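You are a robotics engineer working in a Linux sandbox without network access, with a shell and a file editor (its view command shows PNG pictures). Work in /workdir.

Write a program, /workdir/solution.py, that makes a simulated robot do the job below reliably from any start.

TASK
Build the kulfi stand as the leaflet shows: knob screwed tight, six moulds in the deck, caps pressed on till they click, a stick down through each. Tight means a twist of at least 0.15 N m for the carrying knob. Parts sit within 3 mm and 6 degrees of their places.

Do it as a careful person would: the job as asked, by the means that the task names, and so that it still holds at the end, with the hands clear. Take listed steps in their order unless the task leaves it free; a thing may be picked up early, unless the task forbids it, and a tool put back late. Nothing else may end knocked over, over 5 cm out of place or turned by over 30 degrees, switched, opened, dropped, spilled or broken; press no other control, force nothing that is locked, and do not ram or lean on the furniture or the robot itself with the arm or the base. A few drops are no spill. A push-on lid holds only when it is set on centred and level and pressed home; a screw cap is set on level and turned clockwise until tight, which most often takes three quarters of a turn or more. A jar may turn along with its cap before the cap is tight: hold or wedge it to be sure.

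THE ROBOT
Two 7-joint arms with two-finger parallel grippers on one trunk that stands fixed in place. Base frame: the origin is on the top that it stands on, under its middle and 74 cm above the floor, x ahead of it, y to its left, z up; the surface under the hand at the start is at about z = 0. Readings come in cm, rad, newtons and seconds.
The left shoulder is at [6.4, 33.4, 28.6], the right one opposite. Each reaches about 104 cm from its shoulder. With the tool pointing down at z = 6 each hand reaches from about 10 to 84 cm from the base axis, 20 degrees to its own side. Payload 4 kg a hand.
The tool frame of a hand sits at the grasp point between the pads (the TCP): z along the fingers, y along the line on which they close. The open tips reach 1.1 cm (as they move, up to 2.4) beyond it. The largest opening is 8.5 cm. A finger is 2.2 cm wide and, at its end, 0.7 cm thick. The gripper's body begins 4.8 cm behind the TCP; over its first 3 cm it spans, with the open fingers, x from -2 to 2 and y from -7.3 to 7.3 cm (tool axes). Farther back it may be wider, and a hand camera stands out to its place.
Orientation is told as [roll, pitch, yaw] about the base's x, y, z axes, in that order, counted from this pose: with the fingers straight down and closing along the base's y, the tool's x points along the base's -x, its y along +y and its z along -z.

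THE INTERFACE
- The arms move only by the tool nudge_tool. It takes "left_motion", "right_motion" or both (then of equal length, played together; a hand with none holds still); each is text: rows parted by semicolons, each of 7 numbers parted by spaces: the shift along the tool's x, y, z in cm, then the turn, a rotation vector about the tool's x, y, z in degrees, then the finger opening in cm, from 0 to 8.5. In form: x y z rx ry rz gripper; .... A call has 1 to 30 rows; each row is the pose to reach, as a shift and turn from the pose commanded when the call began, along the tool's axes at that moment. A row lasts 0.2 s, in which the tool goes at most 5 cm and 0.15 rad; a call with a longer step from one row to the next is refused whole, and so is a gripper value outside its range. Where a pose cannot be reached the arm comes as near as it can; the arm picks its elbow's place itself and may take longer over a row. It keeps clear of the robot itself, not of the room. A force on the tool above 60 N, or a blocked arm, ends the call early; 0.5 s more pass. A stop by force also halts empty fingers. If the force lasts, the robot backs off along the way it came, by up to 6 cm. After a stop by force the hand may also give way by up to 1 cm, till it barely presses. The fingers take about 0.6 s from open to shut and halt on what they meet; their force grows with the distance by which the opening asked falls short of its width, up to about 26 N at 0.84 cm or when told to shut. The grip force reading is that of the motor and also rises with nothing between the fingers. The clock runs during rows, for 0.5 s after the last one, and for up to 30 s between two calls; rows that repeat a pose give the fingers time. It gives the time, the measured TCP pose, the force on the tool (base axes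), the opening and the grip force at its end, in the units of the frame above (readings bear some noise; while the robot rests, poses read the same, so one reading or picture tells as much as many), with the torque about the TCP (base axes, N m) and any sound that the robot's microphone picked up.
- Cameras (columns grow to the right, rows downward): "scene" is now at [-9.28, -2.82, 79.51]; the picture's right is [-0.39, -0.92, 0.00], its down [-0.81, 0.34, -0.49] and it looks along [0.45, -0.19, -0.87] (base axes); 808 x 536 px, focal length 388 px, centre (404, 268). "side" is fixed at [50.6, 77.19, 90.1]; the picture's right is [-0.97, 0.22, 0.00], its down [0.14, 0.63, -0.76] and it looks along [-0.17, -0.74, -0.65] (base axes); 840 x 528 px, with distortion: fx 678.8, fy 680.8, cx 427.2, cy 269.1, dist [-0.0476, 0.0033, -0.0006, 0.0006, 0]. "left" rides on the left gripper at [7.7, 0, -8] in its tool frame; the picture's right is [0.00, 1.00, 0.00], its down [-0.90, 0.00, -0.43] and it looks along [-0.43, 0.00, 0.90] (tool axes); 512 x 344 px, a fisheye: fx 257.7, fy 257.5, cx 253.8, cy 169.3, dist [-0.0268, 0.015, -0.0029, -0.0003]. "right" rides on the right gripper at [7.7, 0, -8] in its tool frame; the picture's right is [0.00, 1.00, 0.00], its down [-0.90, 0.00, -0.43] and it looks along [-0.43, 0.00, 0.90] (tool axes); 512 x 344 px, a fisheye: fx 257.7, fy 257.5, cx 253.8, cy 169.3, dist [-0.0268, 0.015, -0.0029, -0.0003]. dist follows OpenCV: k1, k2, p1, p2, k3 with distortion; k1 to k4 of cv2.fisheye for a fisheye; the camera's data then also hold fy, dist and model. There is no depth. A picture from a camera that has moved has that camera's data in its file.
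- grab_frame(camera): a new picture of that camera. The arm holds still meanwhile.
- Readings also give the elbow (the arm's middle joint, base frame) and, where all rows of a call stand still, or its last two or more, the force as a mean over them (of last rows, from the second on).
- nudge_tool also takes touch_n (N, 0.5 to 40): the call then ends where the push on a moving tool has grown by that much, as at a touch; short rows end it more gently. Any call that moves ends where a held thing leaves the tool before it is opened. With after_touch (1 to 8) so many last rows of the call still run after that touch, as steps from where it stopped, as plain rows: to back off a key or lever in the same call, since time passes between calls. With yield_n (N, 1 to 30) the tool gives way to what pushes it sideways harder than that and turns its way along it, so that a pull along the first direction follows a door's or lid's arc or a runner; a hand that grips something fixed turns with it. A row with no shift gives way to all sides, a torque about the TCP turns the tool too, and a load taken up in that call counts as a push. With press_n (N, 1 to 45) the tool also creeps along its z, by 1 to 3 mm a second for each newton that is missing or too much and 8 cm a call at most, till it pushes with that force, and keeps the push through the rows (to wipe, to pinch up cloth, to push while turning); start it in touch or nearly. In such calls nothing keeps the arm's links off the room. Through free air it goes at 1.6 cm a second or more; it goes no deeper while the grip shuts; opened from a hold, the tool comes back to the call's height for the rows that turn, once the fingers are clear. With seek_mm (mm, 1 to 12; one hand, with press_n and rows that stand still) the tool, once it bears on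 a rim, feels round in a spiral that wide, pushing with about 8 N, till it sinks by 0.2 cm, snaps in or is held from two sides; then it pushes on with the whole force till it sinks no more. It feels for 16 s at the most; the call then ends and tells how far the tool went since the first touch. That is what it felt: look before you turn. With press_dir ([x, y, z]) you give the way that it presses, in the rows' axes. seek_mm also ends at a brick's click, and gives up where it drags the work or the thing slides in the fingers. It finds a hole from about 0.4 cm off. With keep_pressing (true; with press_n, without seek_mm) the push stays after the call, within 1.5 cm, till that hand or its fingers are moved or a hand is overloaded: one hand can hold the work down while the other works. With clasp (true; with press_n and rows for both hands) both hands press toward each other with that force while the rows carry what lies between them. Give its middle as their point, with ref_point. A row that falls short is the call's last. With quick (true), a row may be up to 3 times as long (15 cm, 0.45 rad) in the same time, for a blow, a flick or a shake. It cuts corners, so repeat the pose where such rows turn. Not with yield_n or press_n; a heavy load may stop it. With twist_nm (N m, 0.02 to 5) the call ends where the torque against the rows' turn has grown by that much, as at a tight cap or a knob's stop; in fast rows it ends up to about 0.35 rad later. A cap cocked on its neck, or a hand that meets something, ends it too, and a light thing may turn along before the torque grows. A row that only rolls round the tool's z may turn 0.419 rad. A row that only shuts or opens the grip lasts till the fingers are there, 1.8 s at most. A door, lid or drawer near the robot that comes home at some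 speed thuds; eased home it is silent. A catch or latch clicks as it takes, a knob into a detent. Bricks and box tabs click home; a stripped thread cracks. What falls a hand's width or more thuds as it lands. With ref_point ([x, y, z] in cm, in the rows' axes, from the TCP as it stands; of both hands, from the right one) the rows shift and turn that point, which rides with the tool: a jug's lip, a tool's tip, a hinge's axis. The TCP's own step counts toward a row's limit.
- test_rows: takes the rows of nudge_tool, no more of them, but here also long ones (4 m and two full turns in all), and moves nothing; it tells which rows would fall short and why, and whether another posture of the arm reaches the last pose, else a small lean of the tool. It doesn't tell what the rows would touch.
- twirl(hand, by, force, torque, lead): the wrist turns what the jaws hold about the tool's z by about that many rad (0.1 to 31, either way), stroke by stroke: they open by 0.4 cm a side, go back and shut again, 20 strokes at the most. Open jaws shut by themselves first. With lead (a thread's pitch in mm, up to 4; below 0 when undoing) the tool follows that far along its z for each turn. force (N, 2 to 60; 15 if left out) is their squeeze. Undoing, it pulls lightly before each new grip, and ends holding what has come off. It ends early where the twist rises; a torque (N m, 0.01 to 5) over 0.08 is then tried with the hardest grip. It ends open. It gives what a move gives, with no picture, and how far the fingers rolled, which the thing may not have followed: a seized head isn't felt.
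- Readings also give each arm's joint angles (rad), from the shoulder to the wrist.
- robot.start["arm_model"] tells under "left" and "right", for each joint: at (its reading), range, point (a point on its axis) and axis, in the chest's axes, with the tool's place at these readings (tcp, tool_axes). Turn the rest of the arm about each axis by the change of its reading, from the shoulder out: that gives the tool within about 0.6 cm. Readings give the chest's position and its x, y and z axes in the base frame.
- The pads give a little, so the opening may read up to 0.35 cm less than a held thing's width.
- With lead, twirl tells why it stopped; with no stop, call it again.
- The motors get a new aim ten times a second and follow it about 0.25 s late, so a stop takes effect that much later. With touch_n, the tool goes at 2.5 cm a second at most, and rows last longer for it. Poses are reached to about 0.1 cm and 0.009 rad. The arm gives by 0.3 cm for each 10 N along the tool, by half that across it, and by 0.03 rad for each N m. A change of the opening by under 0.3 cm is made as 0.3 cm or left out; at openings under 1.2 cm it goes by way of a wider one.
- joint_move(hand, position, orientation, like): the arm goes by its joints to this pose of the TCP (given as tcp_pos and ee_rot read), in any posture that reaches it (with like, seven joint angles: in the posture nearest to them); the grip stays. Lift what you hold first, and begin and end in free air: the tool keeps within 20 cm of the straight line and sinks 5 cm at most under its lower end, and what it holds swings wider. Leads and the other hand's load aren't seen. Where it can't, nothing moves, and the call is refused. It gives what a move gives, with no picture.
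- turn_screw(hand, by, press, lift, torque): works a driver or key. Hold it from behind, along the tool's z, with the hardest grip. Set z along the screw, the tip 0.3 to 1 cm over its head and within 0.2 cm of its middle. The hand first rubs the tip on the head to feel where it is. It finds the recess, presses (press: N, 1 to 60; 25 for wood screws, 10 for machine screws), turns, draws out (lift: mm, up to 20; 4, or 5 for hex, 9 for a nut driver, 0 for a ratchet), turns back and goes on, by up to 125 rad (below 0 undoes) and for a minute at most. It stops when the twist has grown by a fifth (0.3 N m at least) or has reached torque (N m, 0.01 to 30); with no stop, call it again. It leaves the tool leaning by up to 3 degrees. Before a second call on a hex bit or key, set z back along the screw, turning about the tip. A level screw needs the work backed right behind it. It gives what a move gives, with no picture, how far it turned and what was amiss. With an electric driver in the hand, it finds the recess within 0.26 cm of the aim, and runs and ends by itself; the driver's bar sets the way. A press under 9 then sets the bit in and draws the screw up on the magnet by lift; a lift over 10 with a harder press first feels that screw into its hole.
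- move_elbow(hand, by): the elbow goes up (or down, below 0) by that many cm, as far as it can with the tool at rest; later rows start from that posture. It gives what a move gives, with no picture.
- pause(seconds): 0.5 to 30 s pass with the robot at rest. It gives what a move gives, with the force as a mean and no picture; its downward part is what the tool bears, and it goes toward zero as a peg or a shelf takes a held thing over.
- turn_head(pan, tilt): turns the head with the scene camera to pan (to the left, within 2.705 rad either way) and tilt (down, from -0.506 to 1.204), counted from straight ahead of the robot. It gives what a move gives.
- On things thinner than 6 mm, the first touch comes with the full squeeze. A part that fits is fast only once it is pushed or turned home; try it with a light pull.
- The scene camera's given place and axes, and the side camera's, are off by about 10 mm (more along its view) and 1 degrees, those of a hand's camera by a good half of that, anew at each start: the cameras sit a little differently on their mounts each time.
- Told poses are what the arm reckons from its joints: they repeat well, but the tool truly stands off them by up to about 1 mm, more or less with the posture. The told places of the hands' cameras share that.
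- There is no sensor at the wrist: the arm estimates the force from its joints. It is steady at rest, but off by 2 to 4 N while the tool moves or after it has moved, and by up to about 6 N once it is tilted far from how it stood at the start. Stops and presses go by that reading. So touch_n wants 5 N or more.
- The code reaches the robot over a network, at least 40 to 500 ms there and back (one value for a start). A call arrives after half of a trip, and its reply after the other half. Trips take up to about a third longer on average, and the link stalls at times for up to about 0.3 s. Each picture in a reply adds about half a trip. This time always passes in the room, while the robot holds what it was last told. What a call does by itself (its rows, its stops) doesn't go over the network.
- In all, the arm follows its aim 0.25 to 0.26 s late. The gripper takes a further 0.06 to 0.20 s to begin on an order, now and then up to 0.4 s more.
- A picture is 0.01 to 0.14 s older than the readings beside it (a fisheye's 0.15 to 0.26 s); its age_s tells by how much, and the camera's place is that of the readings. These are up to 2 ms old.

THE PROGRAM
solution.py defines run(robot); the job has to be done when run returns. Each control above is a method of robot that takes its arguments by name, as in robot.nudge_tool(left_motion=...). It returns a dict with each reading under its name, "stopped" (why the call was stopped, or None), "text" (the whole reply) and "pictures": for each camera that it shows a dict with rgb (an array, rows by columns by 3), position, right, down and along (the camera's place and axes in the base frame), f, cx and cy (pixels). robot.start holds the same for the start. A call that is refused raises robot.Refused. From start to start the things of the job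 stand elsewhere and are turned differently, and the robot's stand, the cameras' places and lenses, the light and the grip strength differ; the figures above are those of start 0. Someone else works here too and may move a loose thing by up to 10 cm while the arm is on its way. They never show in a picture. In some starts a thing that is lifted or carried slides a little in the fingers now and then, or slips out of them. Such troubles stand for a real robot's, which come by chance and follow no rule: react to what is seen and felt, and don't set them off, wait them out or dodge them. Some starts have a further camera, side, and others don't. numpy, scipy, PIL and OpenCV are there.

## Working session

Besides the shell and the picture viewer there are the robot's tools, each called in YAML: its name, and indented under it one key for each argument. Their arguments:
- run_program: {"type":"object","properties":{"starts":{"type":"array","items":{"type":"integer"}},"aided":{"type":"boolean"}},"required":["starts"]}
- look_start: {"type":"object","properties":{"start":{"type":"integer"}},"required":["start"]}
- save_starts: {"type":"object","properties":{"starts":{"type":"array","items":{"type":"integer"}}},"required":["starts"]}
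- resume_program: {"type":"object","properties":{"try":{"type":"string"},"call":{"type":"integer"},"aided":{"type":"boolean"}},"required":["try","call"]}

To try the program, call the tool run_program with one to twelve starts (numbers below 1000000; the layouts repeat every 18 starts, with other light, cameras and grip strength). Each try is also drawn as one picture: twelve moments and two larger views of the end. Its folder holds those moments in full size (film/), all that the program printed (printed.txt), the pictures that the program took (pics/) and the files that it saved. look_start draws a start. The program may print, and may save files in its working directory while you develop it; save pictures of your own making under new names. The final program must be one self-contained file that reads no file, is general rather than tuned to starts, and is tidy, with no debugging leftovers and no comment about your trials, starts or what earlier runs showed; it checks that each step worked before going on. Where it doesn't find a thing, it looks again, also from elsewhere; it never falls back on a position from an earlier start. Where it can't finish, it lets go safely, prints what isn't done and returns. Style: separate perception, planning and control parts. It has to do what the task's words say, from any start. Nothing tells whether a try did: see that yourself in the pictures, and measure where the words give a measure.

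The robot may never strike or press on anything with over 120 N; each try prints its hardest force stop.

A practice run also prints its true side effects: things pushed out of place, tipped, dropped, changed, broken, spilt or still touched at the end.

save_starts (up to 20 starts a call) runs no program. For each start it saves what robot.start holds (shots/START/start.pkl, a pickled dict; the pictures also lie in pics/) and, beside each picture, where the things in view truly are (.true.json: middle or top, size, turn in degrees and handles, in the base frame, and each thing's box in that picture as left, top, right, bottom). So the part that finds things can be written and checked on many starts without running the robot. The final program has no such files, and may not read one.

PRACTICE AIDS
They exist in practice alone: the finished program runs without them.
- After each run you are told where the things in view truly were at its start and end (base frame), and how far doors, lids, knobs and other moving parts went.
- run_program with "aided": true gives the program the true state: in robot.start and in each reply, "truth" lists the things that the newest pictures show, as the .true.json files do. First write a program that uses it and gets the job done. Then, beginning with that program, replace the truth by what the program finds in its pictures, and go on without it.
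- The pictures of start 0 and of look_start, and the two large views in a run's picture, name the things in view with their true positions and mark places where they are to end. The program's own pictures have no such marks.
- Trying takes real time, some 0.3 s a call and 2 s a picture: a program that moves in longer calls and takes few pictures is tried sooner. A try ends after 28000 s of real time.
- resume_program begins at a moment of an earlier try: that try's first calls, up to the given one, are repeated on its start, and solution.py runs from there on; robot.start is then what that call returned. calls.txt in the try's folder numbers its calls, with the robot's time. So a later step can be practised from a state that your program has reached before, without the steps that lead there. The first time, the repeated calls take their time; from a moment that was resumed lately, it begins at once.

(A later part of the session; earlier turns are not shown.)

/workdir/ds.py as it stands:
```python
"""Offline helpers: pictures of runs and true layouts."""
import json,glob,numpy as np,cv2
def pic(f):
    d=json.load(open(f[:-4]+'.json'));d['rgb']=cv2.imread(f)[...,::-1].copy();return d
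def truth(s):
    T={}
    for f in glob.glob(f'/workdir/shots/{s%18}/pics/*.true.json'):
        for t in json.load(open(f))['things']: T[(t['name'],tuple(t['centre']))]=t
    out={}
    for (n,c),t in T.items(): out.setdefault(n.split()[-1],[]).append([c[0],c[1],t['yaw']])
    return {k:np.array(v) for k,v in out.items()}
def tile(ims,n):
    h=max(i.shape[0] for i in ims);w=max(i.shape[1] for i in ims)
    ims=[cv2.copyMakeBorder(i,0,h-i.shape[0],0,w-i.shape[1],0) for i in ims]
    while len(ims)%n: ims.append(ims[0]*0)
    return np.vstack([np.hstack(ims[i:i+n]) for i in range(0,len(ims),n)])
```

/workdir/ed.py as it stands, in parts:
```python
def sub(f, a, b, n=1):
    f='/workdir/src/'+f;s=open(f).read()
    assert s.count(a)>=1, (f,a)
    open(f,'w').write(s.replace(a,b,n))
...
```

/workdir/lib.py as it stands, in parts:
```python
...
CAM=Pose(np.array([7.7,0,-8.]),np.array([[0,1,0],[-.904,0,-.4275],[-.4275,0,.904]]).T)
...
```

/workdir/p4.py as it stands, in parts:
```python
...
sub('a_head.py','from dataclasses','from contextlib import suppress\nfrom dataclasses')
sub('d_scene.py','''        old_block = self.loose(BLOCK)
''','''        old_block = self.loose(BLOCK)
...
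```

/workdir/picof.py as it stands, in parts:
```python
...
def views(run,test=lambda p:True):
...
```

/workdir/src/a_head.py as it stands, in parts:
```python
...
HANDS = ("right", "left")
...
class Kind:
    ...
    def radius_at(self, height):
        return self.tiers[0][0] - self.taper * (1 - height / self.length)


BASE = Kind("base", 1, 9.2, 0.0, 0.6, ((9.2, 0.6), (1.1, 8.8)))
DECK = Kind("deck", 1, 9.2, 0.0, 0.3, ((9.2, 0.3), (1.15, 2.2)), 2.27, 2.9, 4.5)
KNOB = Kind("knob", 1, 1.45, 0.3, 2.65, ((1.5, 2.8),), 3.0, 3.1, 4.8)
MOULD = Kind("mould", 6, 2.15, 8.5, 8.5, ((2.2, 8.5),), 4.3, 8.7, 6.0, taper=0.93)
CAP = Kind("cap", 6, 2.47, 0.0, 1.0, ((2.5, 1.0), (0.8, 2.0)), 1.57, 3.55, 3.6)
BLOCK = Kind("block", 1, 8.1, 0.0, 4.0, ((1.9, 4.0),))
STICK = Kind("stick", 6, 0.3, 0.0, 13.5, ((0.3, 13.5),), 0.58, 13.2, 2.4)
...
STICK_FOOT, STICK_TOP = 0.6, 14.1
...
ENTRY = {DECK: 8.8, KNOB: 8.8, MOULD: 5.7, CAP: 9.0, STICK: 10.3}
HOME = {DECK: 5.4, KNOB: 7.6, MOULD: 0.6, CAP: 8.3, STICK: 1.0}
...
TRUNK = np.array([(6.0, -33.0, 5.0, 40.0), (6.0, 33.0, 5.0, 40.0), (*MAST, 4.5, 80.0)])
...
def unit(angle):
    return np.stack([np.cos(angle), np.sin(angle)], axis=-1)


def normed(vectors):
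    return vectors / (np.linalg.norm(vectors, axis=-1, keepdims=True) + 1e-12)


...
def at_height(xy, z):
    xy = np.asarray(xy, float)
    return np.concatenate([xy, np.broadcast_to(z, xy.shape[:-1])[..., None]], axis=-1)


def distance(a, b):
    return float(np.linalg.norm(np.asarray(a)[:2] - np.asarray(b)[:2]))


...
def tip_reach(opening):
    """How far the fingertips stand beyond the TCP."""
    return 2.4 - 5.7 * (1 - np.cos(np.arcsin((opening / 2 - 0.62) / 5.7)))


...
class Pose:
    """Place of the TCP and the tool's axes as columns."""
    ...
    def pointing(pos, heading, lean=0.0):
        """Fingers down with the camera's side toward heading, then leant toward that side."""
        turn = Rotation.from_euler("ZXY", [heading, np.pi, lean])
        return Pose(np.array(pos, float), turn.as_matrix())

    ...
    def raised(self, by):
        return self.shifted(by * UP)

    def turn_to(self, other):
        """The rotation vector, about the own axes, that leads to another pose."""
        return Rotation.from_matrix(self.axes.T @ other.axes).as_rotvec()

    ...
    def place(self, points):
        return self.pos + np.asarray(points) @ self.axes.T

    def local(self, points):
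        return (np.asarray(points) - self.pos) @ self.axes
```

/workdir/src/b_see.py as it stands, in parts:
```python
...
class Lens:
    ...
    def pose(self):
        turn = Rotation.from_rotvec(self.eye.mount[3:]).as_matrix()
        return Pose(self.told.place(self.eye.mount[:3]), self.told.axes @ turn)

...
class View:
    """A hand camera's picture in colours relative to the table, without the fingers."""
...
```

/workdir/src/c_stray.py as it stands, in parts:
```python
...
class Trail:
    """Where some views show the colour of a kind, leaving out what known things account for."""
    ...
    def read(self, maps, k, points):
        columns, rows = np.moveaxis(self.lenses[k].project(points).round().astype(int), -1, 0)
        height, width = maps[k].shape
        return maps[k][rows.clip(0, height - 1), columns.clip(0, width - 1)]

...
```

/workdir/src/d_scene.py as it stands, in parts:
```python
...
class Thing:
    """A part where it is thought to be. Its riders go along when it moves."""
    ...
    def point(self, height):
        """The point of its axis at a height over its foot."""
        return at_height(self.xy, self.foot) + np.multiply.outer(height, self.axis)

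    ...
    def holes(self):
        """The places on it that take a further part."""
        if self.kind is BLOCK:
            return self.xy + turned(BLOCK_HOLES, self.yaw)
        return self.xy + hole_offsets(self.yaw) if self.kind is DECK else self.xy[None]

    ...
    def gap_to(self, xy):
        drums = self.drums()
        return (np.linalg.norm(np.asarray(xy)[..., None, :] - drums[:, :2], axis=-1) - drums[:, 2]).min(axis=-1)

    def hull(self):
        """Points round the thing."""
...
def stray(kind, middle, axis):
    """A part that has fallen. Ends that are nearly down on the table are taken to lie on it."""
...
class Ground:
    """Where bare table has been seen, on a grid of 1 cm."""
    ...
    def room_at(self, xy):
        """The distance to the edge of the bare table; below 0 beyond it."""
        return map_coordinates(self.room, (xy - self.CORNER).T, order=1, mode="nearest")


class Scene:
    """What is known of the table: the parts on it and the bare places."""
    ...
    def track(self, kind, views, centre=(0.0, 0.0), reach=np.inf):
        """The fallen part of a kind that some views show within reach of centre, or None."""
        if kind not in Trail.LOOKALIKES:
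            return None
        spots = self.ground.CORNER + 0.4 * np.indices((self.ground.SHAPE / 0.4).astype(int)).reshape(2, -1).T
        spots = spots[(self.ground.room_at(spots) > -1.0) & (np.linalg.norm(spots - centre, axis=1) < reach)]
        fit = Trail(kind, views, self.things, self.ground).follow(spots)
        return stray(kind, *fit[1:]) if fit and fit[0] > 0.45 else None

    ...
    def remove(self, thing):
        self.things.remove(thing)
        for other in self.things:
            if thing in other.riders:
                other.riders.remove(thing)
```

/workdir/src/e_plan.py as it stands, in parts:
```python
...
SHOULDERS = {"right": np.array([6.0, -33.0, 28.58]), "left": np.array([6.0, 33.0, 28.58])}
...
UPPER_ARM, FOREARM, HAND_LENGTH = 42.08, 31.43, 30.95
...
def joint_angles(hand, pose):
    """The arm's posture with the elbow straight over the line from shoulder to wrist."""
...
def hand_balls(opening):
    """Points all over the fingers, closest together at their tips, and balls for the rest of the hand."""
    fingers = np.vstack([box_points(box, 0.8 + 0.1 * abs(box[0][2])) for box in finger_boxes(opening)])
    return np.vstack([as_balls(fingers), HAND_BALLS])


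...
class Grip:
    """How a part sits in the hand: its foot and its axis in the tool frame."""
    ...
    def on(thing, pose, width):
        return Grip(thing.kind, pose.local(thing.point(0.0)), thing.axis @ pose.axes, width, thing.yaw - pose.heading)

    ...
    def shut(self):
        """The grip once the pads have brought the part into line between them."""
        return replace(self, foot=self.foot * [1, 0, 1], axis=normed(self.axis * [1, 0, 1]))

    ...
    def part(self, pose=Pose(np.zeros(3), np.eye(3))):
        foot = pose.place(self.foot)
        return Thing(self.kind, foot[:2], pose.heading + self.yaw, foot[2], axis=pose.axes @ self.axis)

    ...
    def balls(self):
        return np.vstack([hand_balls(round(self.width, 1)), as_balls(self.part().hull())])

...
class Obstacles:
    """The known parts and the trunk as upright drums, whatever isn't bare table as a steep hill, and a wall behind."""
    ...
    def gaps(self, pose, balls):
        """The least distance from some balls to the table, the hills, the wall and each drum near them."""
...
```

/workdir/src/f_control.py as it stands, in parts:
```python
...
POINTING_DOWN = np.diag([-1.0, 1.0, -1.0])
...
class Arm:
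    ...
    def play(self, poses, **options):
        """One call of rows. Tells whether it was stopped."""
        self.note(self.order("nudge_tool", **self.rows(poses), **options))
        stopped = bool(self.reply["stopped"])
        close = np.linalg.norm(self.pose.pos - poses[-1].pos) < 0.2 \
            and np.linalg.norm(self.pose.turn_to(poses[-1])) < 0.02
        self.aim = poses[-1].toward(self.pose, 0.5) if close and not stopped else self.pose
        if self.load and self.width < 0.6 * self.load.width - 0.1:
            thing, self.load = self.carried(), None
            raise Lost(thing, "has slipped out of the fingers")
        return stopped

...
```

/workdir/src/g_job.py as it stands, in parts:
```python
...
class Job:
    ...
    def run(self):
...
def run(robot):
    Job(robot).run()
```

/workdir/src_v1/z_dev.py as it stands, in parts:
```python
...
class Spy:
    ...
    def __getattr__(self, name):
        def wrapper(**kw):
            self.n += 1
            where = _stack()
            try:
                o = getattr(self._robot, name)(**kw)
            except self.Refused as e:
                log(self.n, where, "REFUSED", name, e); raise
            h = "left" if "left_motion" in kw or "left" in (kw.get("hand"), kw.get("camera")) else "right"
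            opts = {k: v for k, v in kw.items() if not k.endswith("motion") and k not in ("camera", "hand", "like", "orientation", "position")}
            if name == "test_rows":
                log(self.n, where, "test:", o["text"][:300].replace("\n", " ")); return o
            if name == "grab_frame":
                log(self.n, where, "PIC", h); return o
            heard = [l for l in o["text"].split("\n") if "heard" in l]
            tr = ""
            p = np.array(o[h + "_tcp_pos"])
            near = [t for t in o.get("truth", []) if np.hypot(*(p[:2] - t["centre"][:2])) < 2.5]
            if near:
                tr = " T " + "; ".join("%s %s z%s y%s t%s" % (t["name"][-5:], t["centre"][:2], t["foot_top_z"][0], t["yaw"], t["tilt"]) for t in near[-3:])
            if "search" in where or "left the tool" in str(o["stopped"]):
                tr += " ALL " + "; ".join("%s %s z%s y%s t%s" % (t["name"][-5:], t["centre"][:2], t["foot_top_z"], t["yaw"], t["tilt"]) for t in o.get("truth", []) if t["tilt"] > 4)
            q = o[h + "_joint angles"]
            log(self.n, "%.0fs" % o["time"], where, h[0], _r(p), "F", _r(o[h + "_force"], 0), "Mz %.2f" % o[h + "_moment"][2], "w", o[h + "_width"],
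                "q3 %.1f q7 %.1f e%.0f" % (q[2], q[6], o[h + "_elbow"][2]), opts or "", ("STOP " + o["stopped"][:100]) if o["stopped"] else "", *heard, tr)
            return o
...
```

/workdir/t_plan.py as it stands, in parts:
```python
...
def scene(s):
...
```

```bash
cd /workdir && cat t_plan.py t_resc.py lib.py lg.sh ed.py; ls v | head -40; ls runs | tail -30
```

```text
from lib import *
import time,sys,pickle,os
def scene(s):
    eyes={h:Eye() for h in HANDS};f=f'v/scene{s}.pk'
    sc=Scene()
    if os.path.exists(f):
        g,T=pickle.load(open(f,'rb'));sc.ground.__dict__.update(g);K={k.name:k for k in Scene.SOUGHT}
        sc.things=[Thing(K[n],xy,yaw) for n,xy,yaw in T]
    else:
        if 1<=s<=12:
            V=[mk(f,eyes['right']) for f in sorted(glob.glob(f'runs/011_start{s}/pics/*right.png'))[1:]]
            V+=[mk(f,eyes['left']) for f in sorted(glob.glob(f'runs/011_start{s}/pics/*left.png'))[1:][3:]]
        else:
            from picof import picof
            V=[mk(p['f'],eyes['right' if 'right' in p['f'] else 'left']) for p in picof('013_start0' if s==0 else f'015_start{s}') if 'begin' in p['where']]
        sc.chart(V);pickle.dump((sc.ground.__dict__,[(t.kind.name,t.xy,t.yaw) for t in sc.things]),open(f,'wb'))
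    b=sc.loose(BLOCK)[0]
    for xy in b.free_holes(): sc.add(Thing(STICK,xy,foot=STICK_FOOT),b)
    return sc
def build(sc,thing,site):
    thing.xy,thing.foot,thing.built=np.array(site),HOME[thing.kind],True;sc.add(thing)
if __name__=='__main__':
  for s in map(int,sys.argv[1:]):
    sc=scene(s);P=Planner(sc);txt=[];t=time.time()
    base=sc.loose(BASE)[0];hand='right';at={h:station(h,*PARK[h]) for h in HANDS}
    for kind in (DECK,KNOB,MOULD,CAP,STICK):
        for i in range(kind.count):
            site=base.xy+(hole_offsets(0)[i] if kind.count>1 else 0)
            for k in range(3):
                p=P.transfer(sc.loose(kind),site,hand)
                if p is None: txt.append('NONE '+kind.name);break
                if hand!=p.grasp.hand:
                    if not P.route(hand,at[hand],station(hand,*PARK[hand]),hand_balls(kind.opening)): txt.append('NOPARK')
                    at[hand]=station(hand,*PARK[hand])
                hand=p.grasp.hand
                if not P.route(hand,at[hand],p.grasp.pose.raised(12),hand_balls(kind.opening)): txt.append('NOWAY')
                sc.remove(p.thing)
                goal=p.stopover.pose.raised(3) if p.stopover else P.hold(hand,p.grasp.grip,site,HOME[kind]).pose.raised((17 if kind is STICK else 13)-HOME[kind])
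                r=P.route(hand,p.grasp.pose.raised(6.5 if kind is STICK else 3),goal,p.grasp.grip.balls());at[hand]=goal.raised(3)
                if not r or p.stopover or p.cost>9: txt.append('%s %s%s c%.0f tw%.1f z%.0f'%(kind.name,hand[0],p.thing.xy.round().astype(int).tolist(),p.cost,to_polar(hand,p.grasp.pose)[3],max(q.pos[2] for q in r) if r else -99)+(' L%.2f>%s'%(p.grasp.pose.lean,p.stopover.pose.pos[:2].round()) if p.stopover else ''))
                if not p.stopover: build(sc,p.thing,site);break
                p.thing.xy=p.grasp.grip.part(p.stopover.pose).xy;sc.things.append(p.thing)
    print(s,[k.name for k in sc.missing()],'%.0fs'%(time.time()-t),'; '.join(txt))
from t_plan import *
import collections
N=int(sys.argv[2]);kind={k.name:k for k in (MOULD,CAP,STICK)}[sys.argv[1]];res=collections.Counter();T0=time.time();tm=[]
for s in map(int,sys.argv[3:]):
  rng=np.random.default_rng(s)
  for n in range(N):
    sc=scene(s);P=Planner(sc);R=Rescuer(P);base=sc.loose(BASE)[0]
    for k in (DECK,KNOB,MOULD,CAP,STICK):
        for i in range(k.count if k is not kind else rng.integers(6)):
            t=sc.loose(k)[rng.integers(len(sc.loose(k)))];sc.remove(t);build(sc,t,base.xy+(hole_offsets(0)[i] if k.count>1 else 0))
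        if k is kind: break
    site=base.xy+hole_offsets(0)[len(sc.built(kind))]
    t=sc.loose(kind)[rng.integers(len(sc.loose(kind)))];sc.remove(t)
    while 1:
        xy=t.xy+(base.xy-t.xy)*rng.uniform(0,.7)+rng.normal(size=2)*5;d=unit(rng.uniform(0,6.28))
        th=stray(kind,at_height(xy,1.5 if kind is CAP else 0.3),normed(at_height(d*1e-3,-1) if kind is CAP else at_height(d,0)))
        h=th.hull()[:,:2]
        if sc.ground.room_at(h).min()>0.5 and min(o.gap_to(h).min() for o in sc.things)>0 and np.linalg.norm(h[:,None]-TRUNK[:,:2],axis=2).min()>5: break
    sc.add(th);t0=time.time();p=R.plan(th,site);tm.append(time.time()-t0)
    if p is None: res['none']+=1;print(s,'NONE',xy.round(),d.round(1),len(R.grasps(th)),'grasps base',base.xy.round());continue
    g=p.grasp
    direct=p.stopover is None or g.grip.part(p.stopover.pose).tilt<1.1
    res[('direct' if direct else 'lay',g.hand[0],round(g.pose.lean,2))]+=1
    if not P.route(g.hand,station(g.hand,*PARK[g.hand]),g.pose.raised(6),hand_balls(g.grip.opening)): print(s,'NOWAY',xy.round())
print(kind.name,sorted(res.items(),key=str),'time mean %.1f max %.1f'%(np.mean(tm),max(tm)))
import glob as _g
exec("".join(open(f).read() for f in sorted(_g.glob("/workdir/src/[a-y]_*.py"))))
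from ds import *
np.set_printoptions(precision=2,suppress=True,linewidth=200)
CAM=Pose(np.array([7.7,0,-8.]),np.array([[0,1,0],[-.904,0,-.4275],[-.4275,0,.904]]).T)
def mk(f,eye,opening=8.5):
    d=pic(f);L=Lens(d,eye);R=L.told.axes@CAM.axes.T;tool=Pose(L.told.pos-R@CAM.pos,R);return View(d,eye,tool,opening)
#!/bin/bash
# lg.sh dir from to [width]
awk -v a=$2 -v b=$3 '/^[0-9]+ /{n=$1} n>=a && n<=b' runs/$1/log.txt | sed 's/stopped in row \([0-9]*\) ([a-z]* hand): the force on the tool changed by as much as was asked; the commanded/touch r\1/; s/>travel>follow//; s/fit_//; s/\.0,/,/g; s/\.0\]/]/g; s/, /,/g; s/seen_in //; s/{.touch_n.: /{t/' | grep -v "PIC\|every row" | uniq | cut -c1-${4:-200}
def sub(f, a, b, n=1):
    f='/workdir/src/'+f;s=open(f).read()
    assert s.count(a)>=1, (f,a)
    open(f,'w').write(s.replace(a,b,n))
def between(f,a,b,new):
    f='/workdir/src/'+f;s=open(f).read()
    i=s.index(a);j=s.index(b,i) if b else len(s)
    open(f,'w').write(s[:i]+new+s[j:])
a.png
a0.png
b.png
c.png
cal.pkl
gr.png
kn.pkl
o1
o2
rows.pkl
s13.pk
s14.pk
s15.pk
s16.pk
s17.pk
scene0.pk
scene1.pk
scene10.pk
scene11.pk
scene12.pk
scene13.pk
scene14.pk
scene15.pk
scene16.pk
scene17.pk
scene2.pk
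scene3.pk
scene4.pk
scene5.pk
scene6.pk
scene7.pk
scene8.pk
scene9.pk
scenes0.png
scenes1.png
scenes2.png
011_start6
011_start7
011_start8
011_start9
012_start1
012_start2
012_start8
013_start0
013_start10
013_start11
013_start12
013_start2
013_start3
013_start4
013_start5
013_start6
013_start7
013_start8
013_start9
014_start1
014_start13
014_start14
014_start15
014_start16
014_start17
015_start13
015_start14
015_start15
015_start16
015_start17
```

```bash
cd /workdir && cat > t_mock.py <<'EOF'
"""Offline kinematic mock with stubbed perception: exercises the job / control / planning paths."""
import lib
from t_plan import *
import traceback, copy
G=vars(lib)
class Refused(Exception): pass
class World:
    Refused=Refused
    def __init__(s,layout,seed,slip,move):
        s.sc=scene(layout);s.rng=np.random.default_rng(seed);s.slip,s.move=slip,move
        s.T=s.sc.things;s.n=0;s.warn=[];s.log=[]
        s.pose={'right':Pose.pointing([39,-48,31],np.pi),'left':Pose.pointing([45,-7,37],np.pi)}
        s.w={h:8.5 for h in HANDS};s.held={h:None for h in HANDS};s.turns=0;s.doom=None
        s.start=s.reply()
    def reply(s,stopped=None,text=''):
        o=dict(stopped=stopped,text=text,time=s.n)
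        for h in HANDS:
            p=s.pose[h];q=joint_angles(h,p)
            o.update({h+'_tcp_pos':p.pos.tolist(),h+'_ee_rot':Rotation.from_matrix(p.axes@POINTING_DOWN).as_euler('xyz'),h+'_width':s.w[h],h+'_force':[0,0,0],
                      h+'_joint angles':q,h+'_elbow':[0,0,SHOULDERS[h][2]+UPPER_ARM*np.cos(q[1])]})
        return o
    def test_rows(s,**k): return s.reply(text='ok')
    def move_elbow(s,**k): return s.reply()
    def joint_move(s,hand,position,orientation,like):
        s.pose[hand]=Pose(np.array(position),Rotation.from_euler('xyz',orientation).as_matrix()@POINTING_DOWN);return s.reply()
    def grab_frame(s,camera): return dict(pictures={camera:dict(hand=camera)})
    def floor(s,t):
        """lowest foot height for an upright part"""
        base=[u for u in s.T if u.kind is BASE][0];k=t.kind
        if t.tilt>0.15 or distance(t.xy,base.xy)>9.2: return None
        if k in(DECK,KNOB): return (HOME[DECK] if k is DECK else 8.4-0.8*min(s.turns,39)/39) if distance(t.xy,base.xy)<0.2 else 8.8
        deck=[u for u in s.T if u.kind is DECK][0];d=np.linalg.norm(deck.holes()-t.xy,axis=1).min()
        return (HOME[k]+0.25*(k is CAP) if d<{MOULD:.6,CAP:.2,STICK:.35}[k] else ENTRY[k])
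    def drop(s,h,t,g):
        s.held[h]=None;k=t.kind;r=s.rng
        for i in range(999):
            xy=t.xy+r.normal(size=2)*(1+i*.05)*(1 if k in(DECK,KNOB) else 3);d=unit(r.uniform(0,6.28))
            if k in (DECK,KNOB) or r.random()<{MOULD:.2,CAP:.7,STICK:0}[k]: th=Thing(k,xy,t.yaw)
            else: th=stray(k,at_height(xy,1.5 if k is CAP else .3),normed(at_height(d*1e-3,-1) if k is CAP else at_height(d,0)))
            hl=th.hull()[:,:2]
            if s.sc.ground.room_at(hl).min()>0.5 and min(o.gap_to(hl).min() for o in s.T)>0 and np.linalg.norm(hl[:,None]-TRUNK[:,:2],axis=2).min()>5: break
        if k is STICK and r.random()<.3:
            b=[u for u in s.T if u.kind is BLOCK][0];xy=min(b.holes(),key=lambda x:distance(x,t.xy))
            if distance(xy,t.xy)<.5: th=Thing(k,xy,foot=STICK_FOOT)
        s.T.append(th);s.log.append('drop %s %s tilt %.1f'%(k.name,th.middle.round(1),th.tilt))
    def nudge_tool(s,touch_n=None,press_n=None,twist_nm=None,**k):
        s.n+=1;(name,text),=k.items();h=name.split('_')[0];rows=np.array([r.split() for r in text.split(';')],float);p0=s.pose[h]
        assert 1<=len(rows)<=30 and np.isfinite(rows).all()
        for i,r in enumerate(rows):
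            p=Pose(p0.place(r[:3]),p0.axes@Rotation.from_rotvec(np.radians(r[3:6])).as_matrix());q=s.pose[h];turn=q.turn_to(p)
            if np.linalg.norm(p.pos-q.pos)>5 or np.linalg.norm(turn)>(.419 if np.linalg.norm(turn[:2])<1e-3 else .15) or not 0<=r[6]<=8.5: raise AssertionError(('step',i,p.pos-q.pos,turn))
            if s.held[h]:
                g=s.held[h];t=g.part(p)
                if r[6]>g.width:
                    s.held[h]=None;t=g.part(q);f=s.floor(t)
                    if f is not None and t.foot<f+.4: t.foot=min(f,t.foot);t.built=True
                    elif t.tilt<(1.1 if t.kind is CAP else .15): t=Thing(t.kind,t.middle[:2],t.yaw)
                    else: t=stray(t.kind,at_height(t.middle[:2],1.5 if t.kind is CAP else .3),normed(at_height(t.axis[:2]*1e-3,-1) if t.kind is CAP else at_height(t.axis[:2],0)));s.log.append('laid %s'%t.kind.name)
                    s.T.append(t)
                else:
                    if twist_nm:
                        s.turns+=turn[2]
                        if s.turns>39: s.turns=39;return s.reply('twist')
                    f=s.floor(t);under=(f-t.foot) if f is not None else -t.hull()[:,2].min()
                    if press_n:
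                        s.pose[h]=p.raised(HOME[CAP]-t.foot);return s.reply(text='heard a snap')
                    if under>0 and touch_n: s.pose[h]=p.raised(under);return s.reply('touch')
                    if s.doom is not None and p.pos[2]>q.pos[2]-.01 and not twist_nm:
                        s.doom-=1
                        if s.doom<0: s.doom=None;s.drop(h,t,g);s.w[h]=0;s.pose[h]=p;return s.reply('left the tool')
            if not s.held[h]:
                if r[6]==0 and s.w[h]>0:
                    s.w[h]=0
                    for t in s.T:
                        hs=np.linspace(0,t.kind.height,60);L=p.local(t.point(hs));tip=tip_reach(t.kind.width)
                        R=np.array([t.kind.radius_at(z) if z<=t.kind.length else t.kind.tiers[-1][0] for z in hs])
                        ok=(abs(L[:,0])<1.1)&(abs(L[:,1])<1.0)&(L[:,2]<tip+(R*abs(t.axis[2]-1)>.1)*R*.5)&(L[:,2]>tip-2.2)
                        if t.kind.grip and ok.any() and not(t.built and t.kind not in(KNOB,)):
                            w=2*R[ok].max() if t.astray else t.kind.width
                            s.held[h]=Grip.on(t,p,w).shut();s.w[h]=w;s.T.remove(t)
                            for u in s.T:
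                                if t in u.riders:u.riders.remove(t)
                            if not t.built and s.rng.random()<s.slip: s.doom=int(s.rng.integers(12))
                            else: s.doom=None
                            break
                elif r[6]>0: s.w[h]=r[6]
                if touch_n:
                    under=-(p.place(hand_balls(round(s.w[h],1))[:,:3])[:,2]).min()
                    if under>0: s.pose[h]=p.raised(under);return s.reply('touch')
            s.pose[h]=p
            if not touch_n and not twist_nm and i%2==0:
                ob=Obstacles(s.sc,[u for u in s.T if distance(u.xy,p.pos)<4 or distance(u.middle,p.pos)<4 or u.kind is BLOCK and u.gap_to(p.pos[:2])<0 or u.kind in(BASE,DECK) and distance(u.xy,p.pos)<9])
                gp=ob.gaps(p,s.held[h].balls() if s.held[h] else hand_balls(round(s.w[h],1)))
                if min(gp[0]+.1,gp[1]+1.5,*gp[2:])<-.1 and len(s.warn)<4: s.warn.append('HIT%d %s %.1f %s %s'%(gp.argmin(),p.pos.round(),gp.min(),s.held[h] and s.held[h].kind.name,'>'.join(f.name for f in traceback.extract_stack()[4:-3])))
        if s.rng.random()<s.move:
            t=s.rng.choice([t for t in s.T if t.kind in(MOULD,CAP,KNOB,DECK,BLOCK) and not t.built and not t.astray and (t.kind is not BLOCK or 1)])
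            xy=t.xy+unit(s.rng.uniform(0,7))*s.rng.uniform(3,10);R=t.kind.radius
            if s.sc.ground.room_at(xy[None])[0]>R and all(u.gap_to(xy)>R+1 for u in s.T if u is not t and u.kind is not STICK) and distance(xy,p.pos)>20 and distance(t.xy,p.pos)>20 and np.linalg.norm(xy-TRUNK[:,:2],axis=1).min()>R+8:
                t.move(xy);s.log.append('moved '+t.kind.name)
        return s.reply()
W=None
class FLens:
    def __init__(s,eye,tool): s.eye=eye;s.pose=s.told=Pose(tool.place(CAM.pos),tool.axes@CAM.axes)
class FView:
    def __init__(s,pic,eye,tool,opening): s.lens=FLens(eye,tool);s.tool=tool;s.T=[copy.copy(t) for t in W.T]+[g.part(W.pose[h]) for h,g in W.held.items() if g]
    def hide(s,p): pass
    def covers(s,p): e=s.lens.pose.pos;return distance(e,p)<1.3*(e[2]-p[2])
    middle=View.middle
@dataclass
class FS:
    kind:Kind;xy:np.ndarray;yaw:float;good=True;support=.9;seen=1.;error=.05;growth=0
def f_fit(view,kind,xy,foot=0.,yaw=0.,slack=.5):
    for t in view.T:
        if t.kind is kind and t.tilt<.2 and distance(t.xy,xy)<1.5*slack and abs(t.foot-foot)<1: return FS(kind,t.xy.copy(),t.yaw)
    f=FS(kind,np.array(xy),yaw);f.good=False;return f
def f_find(view,kind,centre,half,foot=0.):
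    return [FS(kind,t.xy.copy(),t.yaw) for t in view.T if t.kind is kind and t.tilt<.2 and abs(t.xy-centre).max()<half and abs(t.foot-foot)<.3 and view.covers(t.top)]
class FTrail:
    LOOKALIKES=Trail.LOOKALIKES
    def __init__(s,kind,views,known,ground): s.kind,s.views,s.known=kind,views,known
    def follow(s,spots):
        for t in s.views[0].T if s.views and len(spots) else []:
            if t.kind is s.kind and np.linalg.norm(spots-t.middle[:2],axis=1).min()<1 and sum(v.covers(t.middle) for v in s.views)>1 and not any(k.kind is t.kind and distance(k.middle,t.middle)<1 for k in s.known):
                return .9,t.middle+W.rng.normal(size=3)*.05,normed(t.axis+W.rng.normal(size=3)*.01)
    def stick_stands(s,hole): return any(t.kind is STICK and t.tilt<.1 and distance(t.xy,hole)<.6 for v in s.views for t in v.T)
G.update(View=FView,fit_outline=f_fit,find=f_find,Trail=FTrail)
Thing.gone_from=lambda s,view: not any(distance(t.xy,s.xy)<.7*s.kind.radius for t in view.T)
Ground.add=lambda s,v,t: s.__dict__.update(W.sc.ground.__dict__)
Scene.calibrate=lambda *a:None
if __name__=='__main__':
    slip,move,seed=float(sys.argv[1]),float(sys.argv[2]),int(sys.argv[3])
    for L in map(int,sys.argv[4:]):
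        W=World(L,seed*100+L,slip,move);t0=time.time();G['print']=lambda *a:W.log.append(' '.join(a).replace('Setback: the ','!').replace(' has slipped out of the fingers',' slip'))
        try: Job(W).run()
        except Exception: W.log.append(''.join(traceback.format_exc().splitlines(True)[-9:]))
        print(L,'built',sum(t.built for t in W.T),'calls',W.n,'%.0fs'%(time.time()-t0),'|'.join(W.log),*W.warn,flush=True)
EOF
timeout 550 python t_mock.py 0 0 0 1 2
```

```text
1 built 20 calls 362 6s The kulfi stand is built.
2 built 20 calls 373 6s The kulfi stand is built. HIT1 [ 36. -54.  26.] -2.6 None survey>follow HIT1 [ 36. -53.  26.] -3.1 None survey>follow HIT1 [ 38. -52.  27.] -2.2 None survey>follow
```

```bash
cd /workdir && sed -i "s/if min(gp\[0\]+.1,gp\[1\]+1.5,\*gp\[2:\])<-.1 and/if min(gp[0]+.1,gp[1]+(9 if p.pos[2]>25 else 1.5),*gp[2:])<-.1 and/" t_mock.py && (timeout 560 python t_mock.py 0.15 0 0 0 1 2 3 4 5 > v/o1 & timeout 560 python t_mock.py 0.15 0 0 6 7 8 9 10 11 > v/o2; wait; cat v/o1 v/o2 | cut -c1-900)
```

```text
0 built 6 calls 157 2s drop mould [16.2 -9.   1.7] tilt 1.5|!mould slip.|  File "/workdir/t_mock.py", line 134, in <module>
    try: Job(W).run()
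         ~~~~~~~~~~^^
  File "<string>", line 1940, in run
  File "<string>", line 1904, in work
  File "<string>", line 1693, in search
  File "<string>", line 1707, in seek
  File "<string>", line 961, in track
TypeError: unsupported operand type(s) for /: 'tuple' and 'float'

1 built 10 calls 230 3s drop cap [ 30.8 -34.5   0.5] tilt 0.0|!cap slip.|  File "/workdir/t_mock.py", line 134, in <module>
    try: Job(W).run()
         ~~~~~~~~~~^^
  File "<string>", line 1940, in run
  File "<string>", line 1904, in work
  File "<string>", line 1693, in search
  File "<string>", line 1707, in seek
  File "<string>", line 961, in track
TypeError: unsupported operand type(s) for /: 'tuple' and 'float'

2 built 4 calls 163 2s drop deck [45.6 27.3  0.2] tilt 0.0|!deck slip.|drop knob [ 29.5 -12.2   1.4] tilt 0.0|!knob slip.|drop mould [36.  16.2  1.7] tilt 1.5|!mould slip.|  File "/workdir/t_mock.py", line 134, in <module>
    try: Job(W).run()
         ~~~~~~~~~~^^
  File "<string>", line 1940, in run
  File "<string>", line 1904, in work
  File "<string>", line 1693, in search
  File "<string>", line 1707, in seek
  File "<string>", line 961, in track
TypeError: unsupported operand type(s) for /: 'tuple' and 'float'

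3 built 10 calls 234 3s drop mould [20.6 22.5  4.2] tilt 0.0|!mould slip.|drop cap [ 34.1 -55.3   1.5] tilt 3.1|!cap slip.|  File "/workdir/t_mock.py", line 134, in <module>
    try: Job(W).run()
         ~~~~~~~~~~^^
  File "<string>", line 1940, in run
  File "<string>", line 1904, in work
  File "<string>", line 1693, in search
  File "<string>", line 1707, in seek
  File "<string>", line 961, in track
TypeError: unsupported operand type(s) for /: 'tuple' and 'float'

4 built 3 calls 145 1s drop knob [ 35.6 -13.    1.4] tilt 0.0|!knob slip.|drop mould [ 30.2 -17.7   1.7] tilt 1.5|!mould slip.|  File "/workdir/t_mock.py", line 134, in <module>
    try: Job(W).run()
         ~~~~~~~~~~^^
  File "<string>", line 1940, in run
  File "<string>", line 1904, in work
  File "<string>", line 1693, in search
  File "<string>", line 1707, in seek
  File "<string>", line 961, in track
TypeError: unsupported operand type(s) for /: 'tuple' and 'float'

5 built 9 calls 226 3s drop cap [ 35.8 -71.5   0.5] tilt 0.0|!cap couldn't be gripped.|  File "/workdir/t_mock.py", line 134, in <module>
    try: Job(W).run()
         ~~~~~~~~~~^^
  File "<string>", line 1940, in run
  File "<string>", line 1904, in work
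  File "<string>", line 1693, in search
  File "<string>", line 1707, in seek
  File "<string>", line 961, in track
TypeError: unsupported operand type(s) for /: 'tuple' and 'float'

6 built 3 calls 137 1s drop knob [44.8  9.8  1.4] tilt 0.0|!knob slip.|drop mould [37.2  8.2  1.7] tilt 1.5|!mould slip.|  File "/workdir/t_mock.py", line 134, in <module>
    try: Job(W).run()
         ~~~~~~~~~~^^
  File "<string>", line 1940, in run
  File "<string>", line 1904, in work
  File "<string>", line 1693, in search
  File "<string>", line 1707, in seek
  File "<string>", line 961, in track
TypeError: unsupported operand type(s) for /: 'tuple' and 'float'

7 built 13 calls 276 3s drop cap [ 29.8 -12.9   1.5] tilt 3.1|!cap slip.|  File "/workdir/t_mock.py", line 134, in <module>
    try: Job(W).run()
         ~~~~~~~~~~^^
  File "<string>", line 1940, in run
  File "<string>", line 1904, in work
  File "<string>", line 1693, in search
  File "<string>", line 1707, in seek
  File "<string>", line 961, in track
TypeError: unsupported operand type(s) for /: 'tuple' and 'float'

8 built 5 calls 147 2s drop mould [ 19.8 -18.5   1.7] tilt 1.5|!mould slip.|  File "/workdir/t_mock.py", line 134, in <module>
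    try: Job(W).run()
         ~~~~~~~~~~^^
  File "<string>", line 1940, in run
  File "<string>", line 1904, in work
  File "<string>", line 1693, in search
  File "<string>", line 1707, in seek
  File "<string>", line 961, in track
TypeError: unsupported operand type(s) for /: 'tuple' and 'float'

9 built 13 calls 323 9s drop mould [37.2  7.   4.2] tilt 0.0|!mould slip.|drop cap [ 33.3 -19.2   1.5] tilt 3.1|!cap slip.|  File "/workdir/t_mock.py", line 134, in <module>
    try: Job(W).run()
         ~~~~~~~~~~^^
  File "<string>", line 1940, in run
  File "<string>", line 1904, in work
  File "<string>", line 1693, in search
  File "<string>", line 1707, in seek
  File "<string>", line 961, in track
TypeError: unsupported operand type(s) for /: 'tuple' and 'float'

10 built 2 calls 110 1s drop mould [ 45.3 -39.5   1.7] tilt 1.5|!mould slip.|  File "/workdir/t_mock.py", line 134, in <module>
    try: Job(W).run()
         ~~~~~~~~~~^^
  File "<string>", line 1940, in run
  File "<string>", line 1904, in work
  File "<string>", line 1693, in search
  File "<string>", line 1707, in seek
  File "<string>", line 961, in track
TypeError: unsupported operand type(s) for /: 'tuple' and 'float'

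11 built 5 calls 175 2s drop knob [ 12.2 -40.8   1.4] tilt 0.0|!knob slip.|drop mould [27.7 -3.6  1.7] tilt 1.5|!mould slip.|  File "/workdir/t_mock.py", line 134, in <module>
    try: Job(W).run()
         ~~~~~~~~~~^^
  File "<string>", line 1940, in run
  File "<string>", line 1904, in work
  File "<string>", line 1693, in search
  File "<string>", line 1707, in seek
  File "<string>", line 961, in track
TypeError: unsupported operand type(s) for /: 'tuple' and 'float'
```

```bash
cd /workdir && python - <<'EOF'
from ed import *
sub('d_scene.py','''        spots = self.ground.CORNER + 0.4 * np.indices((self.ground.SHAPE / 0.4).astype(int)).reshape(2, -1).T
''','''        spots = Ground.CORNER + 0.4 * np.indices([int(size / 0.4) for size in Ground.SHAPE]).reshape(2, -1).T
''')
s=open('t_mock.py').read()
s=s.replace("''.join(traceback.format_exc().splitlines(True)[-9:])","'CRASH '+'>'.join(f.name+':%d'%f.lineno for f in traceback.extract_tb(sys.exc_info()[2])[3:])+repr(sys.exc_info()[1])")
open('t_mock.py','w').write(s)
EOF
(timeout 560 python t_mock.py 0.15 0 0 0 1 2 3 4 5 > v/o1 & timeout 560 python t_mock.py 0.15 0 0 6 7 8 9 10 11 > v/o2; wait; cat v/o1 v/o2 | cut -c1-900)
```

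```text
0 built 20 calls 479 12s drop mould [16.2 -9.   1.7] tilt 1.5|!mould slip.|drop cap [ 28.1 -13.8   1.5] tilt 3.1|!cap slip.|laid cap|laid cap|drop cap [27.6 -8.1  1.5] tilt 3.1|!cap slip.|drop cap [26.9 -7.4  0.5] tilt 0.0|!cap slip.|The kulfi stand is built.
1 built 20 calls 426 9s drop cap [ 30.8 -34.5   0.5] tilt 0.0|!cap slip.|drop cap [ 31.1 -35.    0.5] tilt 0.0|!cap slip.|drop cap [ 27.  -34.9   0.5] tilt 0.0|!cap slip.|drop cap [ 25.1 -37.6   0.5] tilt 0.0|!cap slip.|The kulfi stand is built.
2 built 20 calls 479 8s drop deck [45.6 27.3  0.2] tilt 0.0|!deck slip.|drop knob [ 29.5 -12.2   1.4] tilt 0.0|!knob slip.|drop mould [36.  16.2  1.7] tilt 1.5|!mould slip.|drop mould [46.4 -9.8  4.2] tilt 0.0|!mould slip.|drop cap [18.6  2.1  0.5] tilt 0.0|!cap slip.|drop cap [29.9  4.8  0.5] tilt 0.0|!cap slip.|The kulfi stand is built.
3 built 15 calls 603 19s drop mould [20.6 22.5  4.2] tilt 0.0|!mould slip.|drop cap [ 34.1 -55.3   1.5] tilt 3.1|!cap slip.|laid cap|laid cap|laid cap|laid cap|drop cap [23.2 -5.3  0.5] tilt 0.0|!cap couldn't be gripped.|drop cap [21.9 -3.9  0.5] tilt 0.0|!cap slip.|drop stick [ 43.3 -28.1   0.3] tilt 1.6|!stick slip.|drop stick [ 38.3 -55.9   0.3] tilt 1.6|!stick slip.|laid stick|!right hand can't reach the stand.|laid stick|!right hand can't reach the stand.|laid stick|!right hand can't reach the stand.|laid stick|!right hand can't reach the stand.|laid stick|!right hand can't reach the stand.|laid stick|!right hand can't reach the stand.|laid stick|!right hand can't reach the stand.|laid stick|!right hand can't reach the stand.|Stopped: the same step fails again and again. Not fitted: 5 x stick.
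4 built 20 calls 610 70s drop knob [ 35.6 -13.    1.4] tilt 0.0|!knob slip.|drop mould [ 30.2 -17.7   1.7] tilt 1.5|!mould slip.|drop mould [ 28.9 -25.5   4.2] tilt 0.0|!mould slip.|drop cap [ 22.7 -57.6   1.5] tilt 3.1|!cap slip.|drop cap [ 34.  -17.4   0.5] tilt 0.0|!cap couldn't be gripped.|drop cap [ 38.1 -57.    0.5] tilt 0.0|!cap slip.|drop cap [ 16.2 -56.8   0.5] tilt 0.0|!cap slip.|drop cap [ 20.4 -59.4   1.5] tilt 3.1|!cap slip.|laid cap|laid cap|drop cap [31.3 -8.3  0.5] tilt 0.0|!cap slip.|The kulfi stand is built.
5 built 20 calls 385 5s drop cap [ 35.8 -71.5   0.5] tilt 0.0|!cap couldn't be gripped.|The kulfi stand is built.
6 built 20 calls 569 21s drop knob [44.8  9.8  1.4] tilt 0.0|!knob slip.|drop mould [37.2  8.2  1.7] tilt 1.5|!mould slip.|drop mould [24.9 10.8  1.7] tilt 1.5|!mould slip.|drop mould [25.2  3.8  4.2] tilt 0.0|!mould slip.|drop mould [18.9 -3.6  1.7] tilt 1.5|!mould slip.|drop cap [24.5 -1.3  1.5] tilt 3.1|!cap slip.|laid cap|drop stick [ 36.3 -16.    0.3] tilt 1.6|!stick slip.|The kulfi stand is built.
7 built 19 calls 411 7s drop cap [ 29.8 -12.9   1.5] tilt 3.1|!cap slip.|drop stick [ 36.1 -41.4   0.3] tilt 1.6|!stick slip.|drop stick [ 39.4 -61.7   0.3] tilt 1.6|!stick slip.|Stopped: no hand can get at a stick. Not fitted: 1 x stick.
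8 built 19 calls 536 10s drop mould [ 19.8 -18.5   1.7] tilt 1.5|!mould slip.|drop cap [ 12.9 -57.7   0.5] tilt 0.0|!cap couldn't be gripped.|drop stick [ 41.8 -43.4   0.3] tilt 1.6|!stick slip.|laid stick|!right hand can't reach the stand.|laid stick|!right hand can't reach the stand.|laid stick|!right hand can't reach the stand.|laid stick|!right hand can't reach the stand.|laid stick|!right hand can't reach the stand.|laid stick|!right hand can't reach the stand.|laid stick|!right hand can't reach the stand.|laid stick|!right hand can't reach the stand.|Stopped: the same step fails again and again. Not fitted: 1 x stick.
9 built 13 calls 325 36s drop mould [37.2  7.   4.2] tilt 0.0|!mould slip.|drop cap [ 33.3 -19.2   1.5] tilt 3.1|!cap slip.|Stopped: no hand can get at a cap. Not fitted: 1 x cap, 6 x stick.
10 built 20 calls 603 10s drop mould [ 45.3 -39.5   1.7] tilt 1.5|!mould slip.|drop mould [ 32.4 -15.    1.7] tilt 1.5|!mould couldn't be gripped.|drop mould [ 29.7 -40.4   1.7] tilt 1.5|!mould slip.|drop mould [ 28.7 -32.7   1.7] tilt 1.5|!mould slip.|drop mould [ 34.2 -32.8   1.7] tilt 1.5|!mould slip.|drop mould [ 31.3 -29.8   1.7] tilt 1.5|!mould slip.|drop mould [ 35.7 -24.1   1.7] tilt 1.5|!mould slip.|drop mould [ 35.6 -22.7   1.7] tilt 1.5|!mould slip.|drop cap [ 19.2 -72.    0.5] tilt 0.0|!cap slip.|The kulfi stand is built.
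11 built 20 calls 433 8s drop knob [ 12.2 -40.8   1.4] tilt 0.0|!knob slip.|drop mould [27.7 -3.6  1.7] tilt 1.5|!mould slip.|The kulfi stand is built.
```

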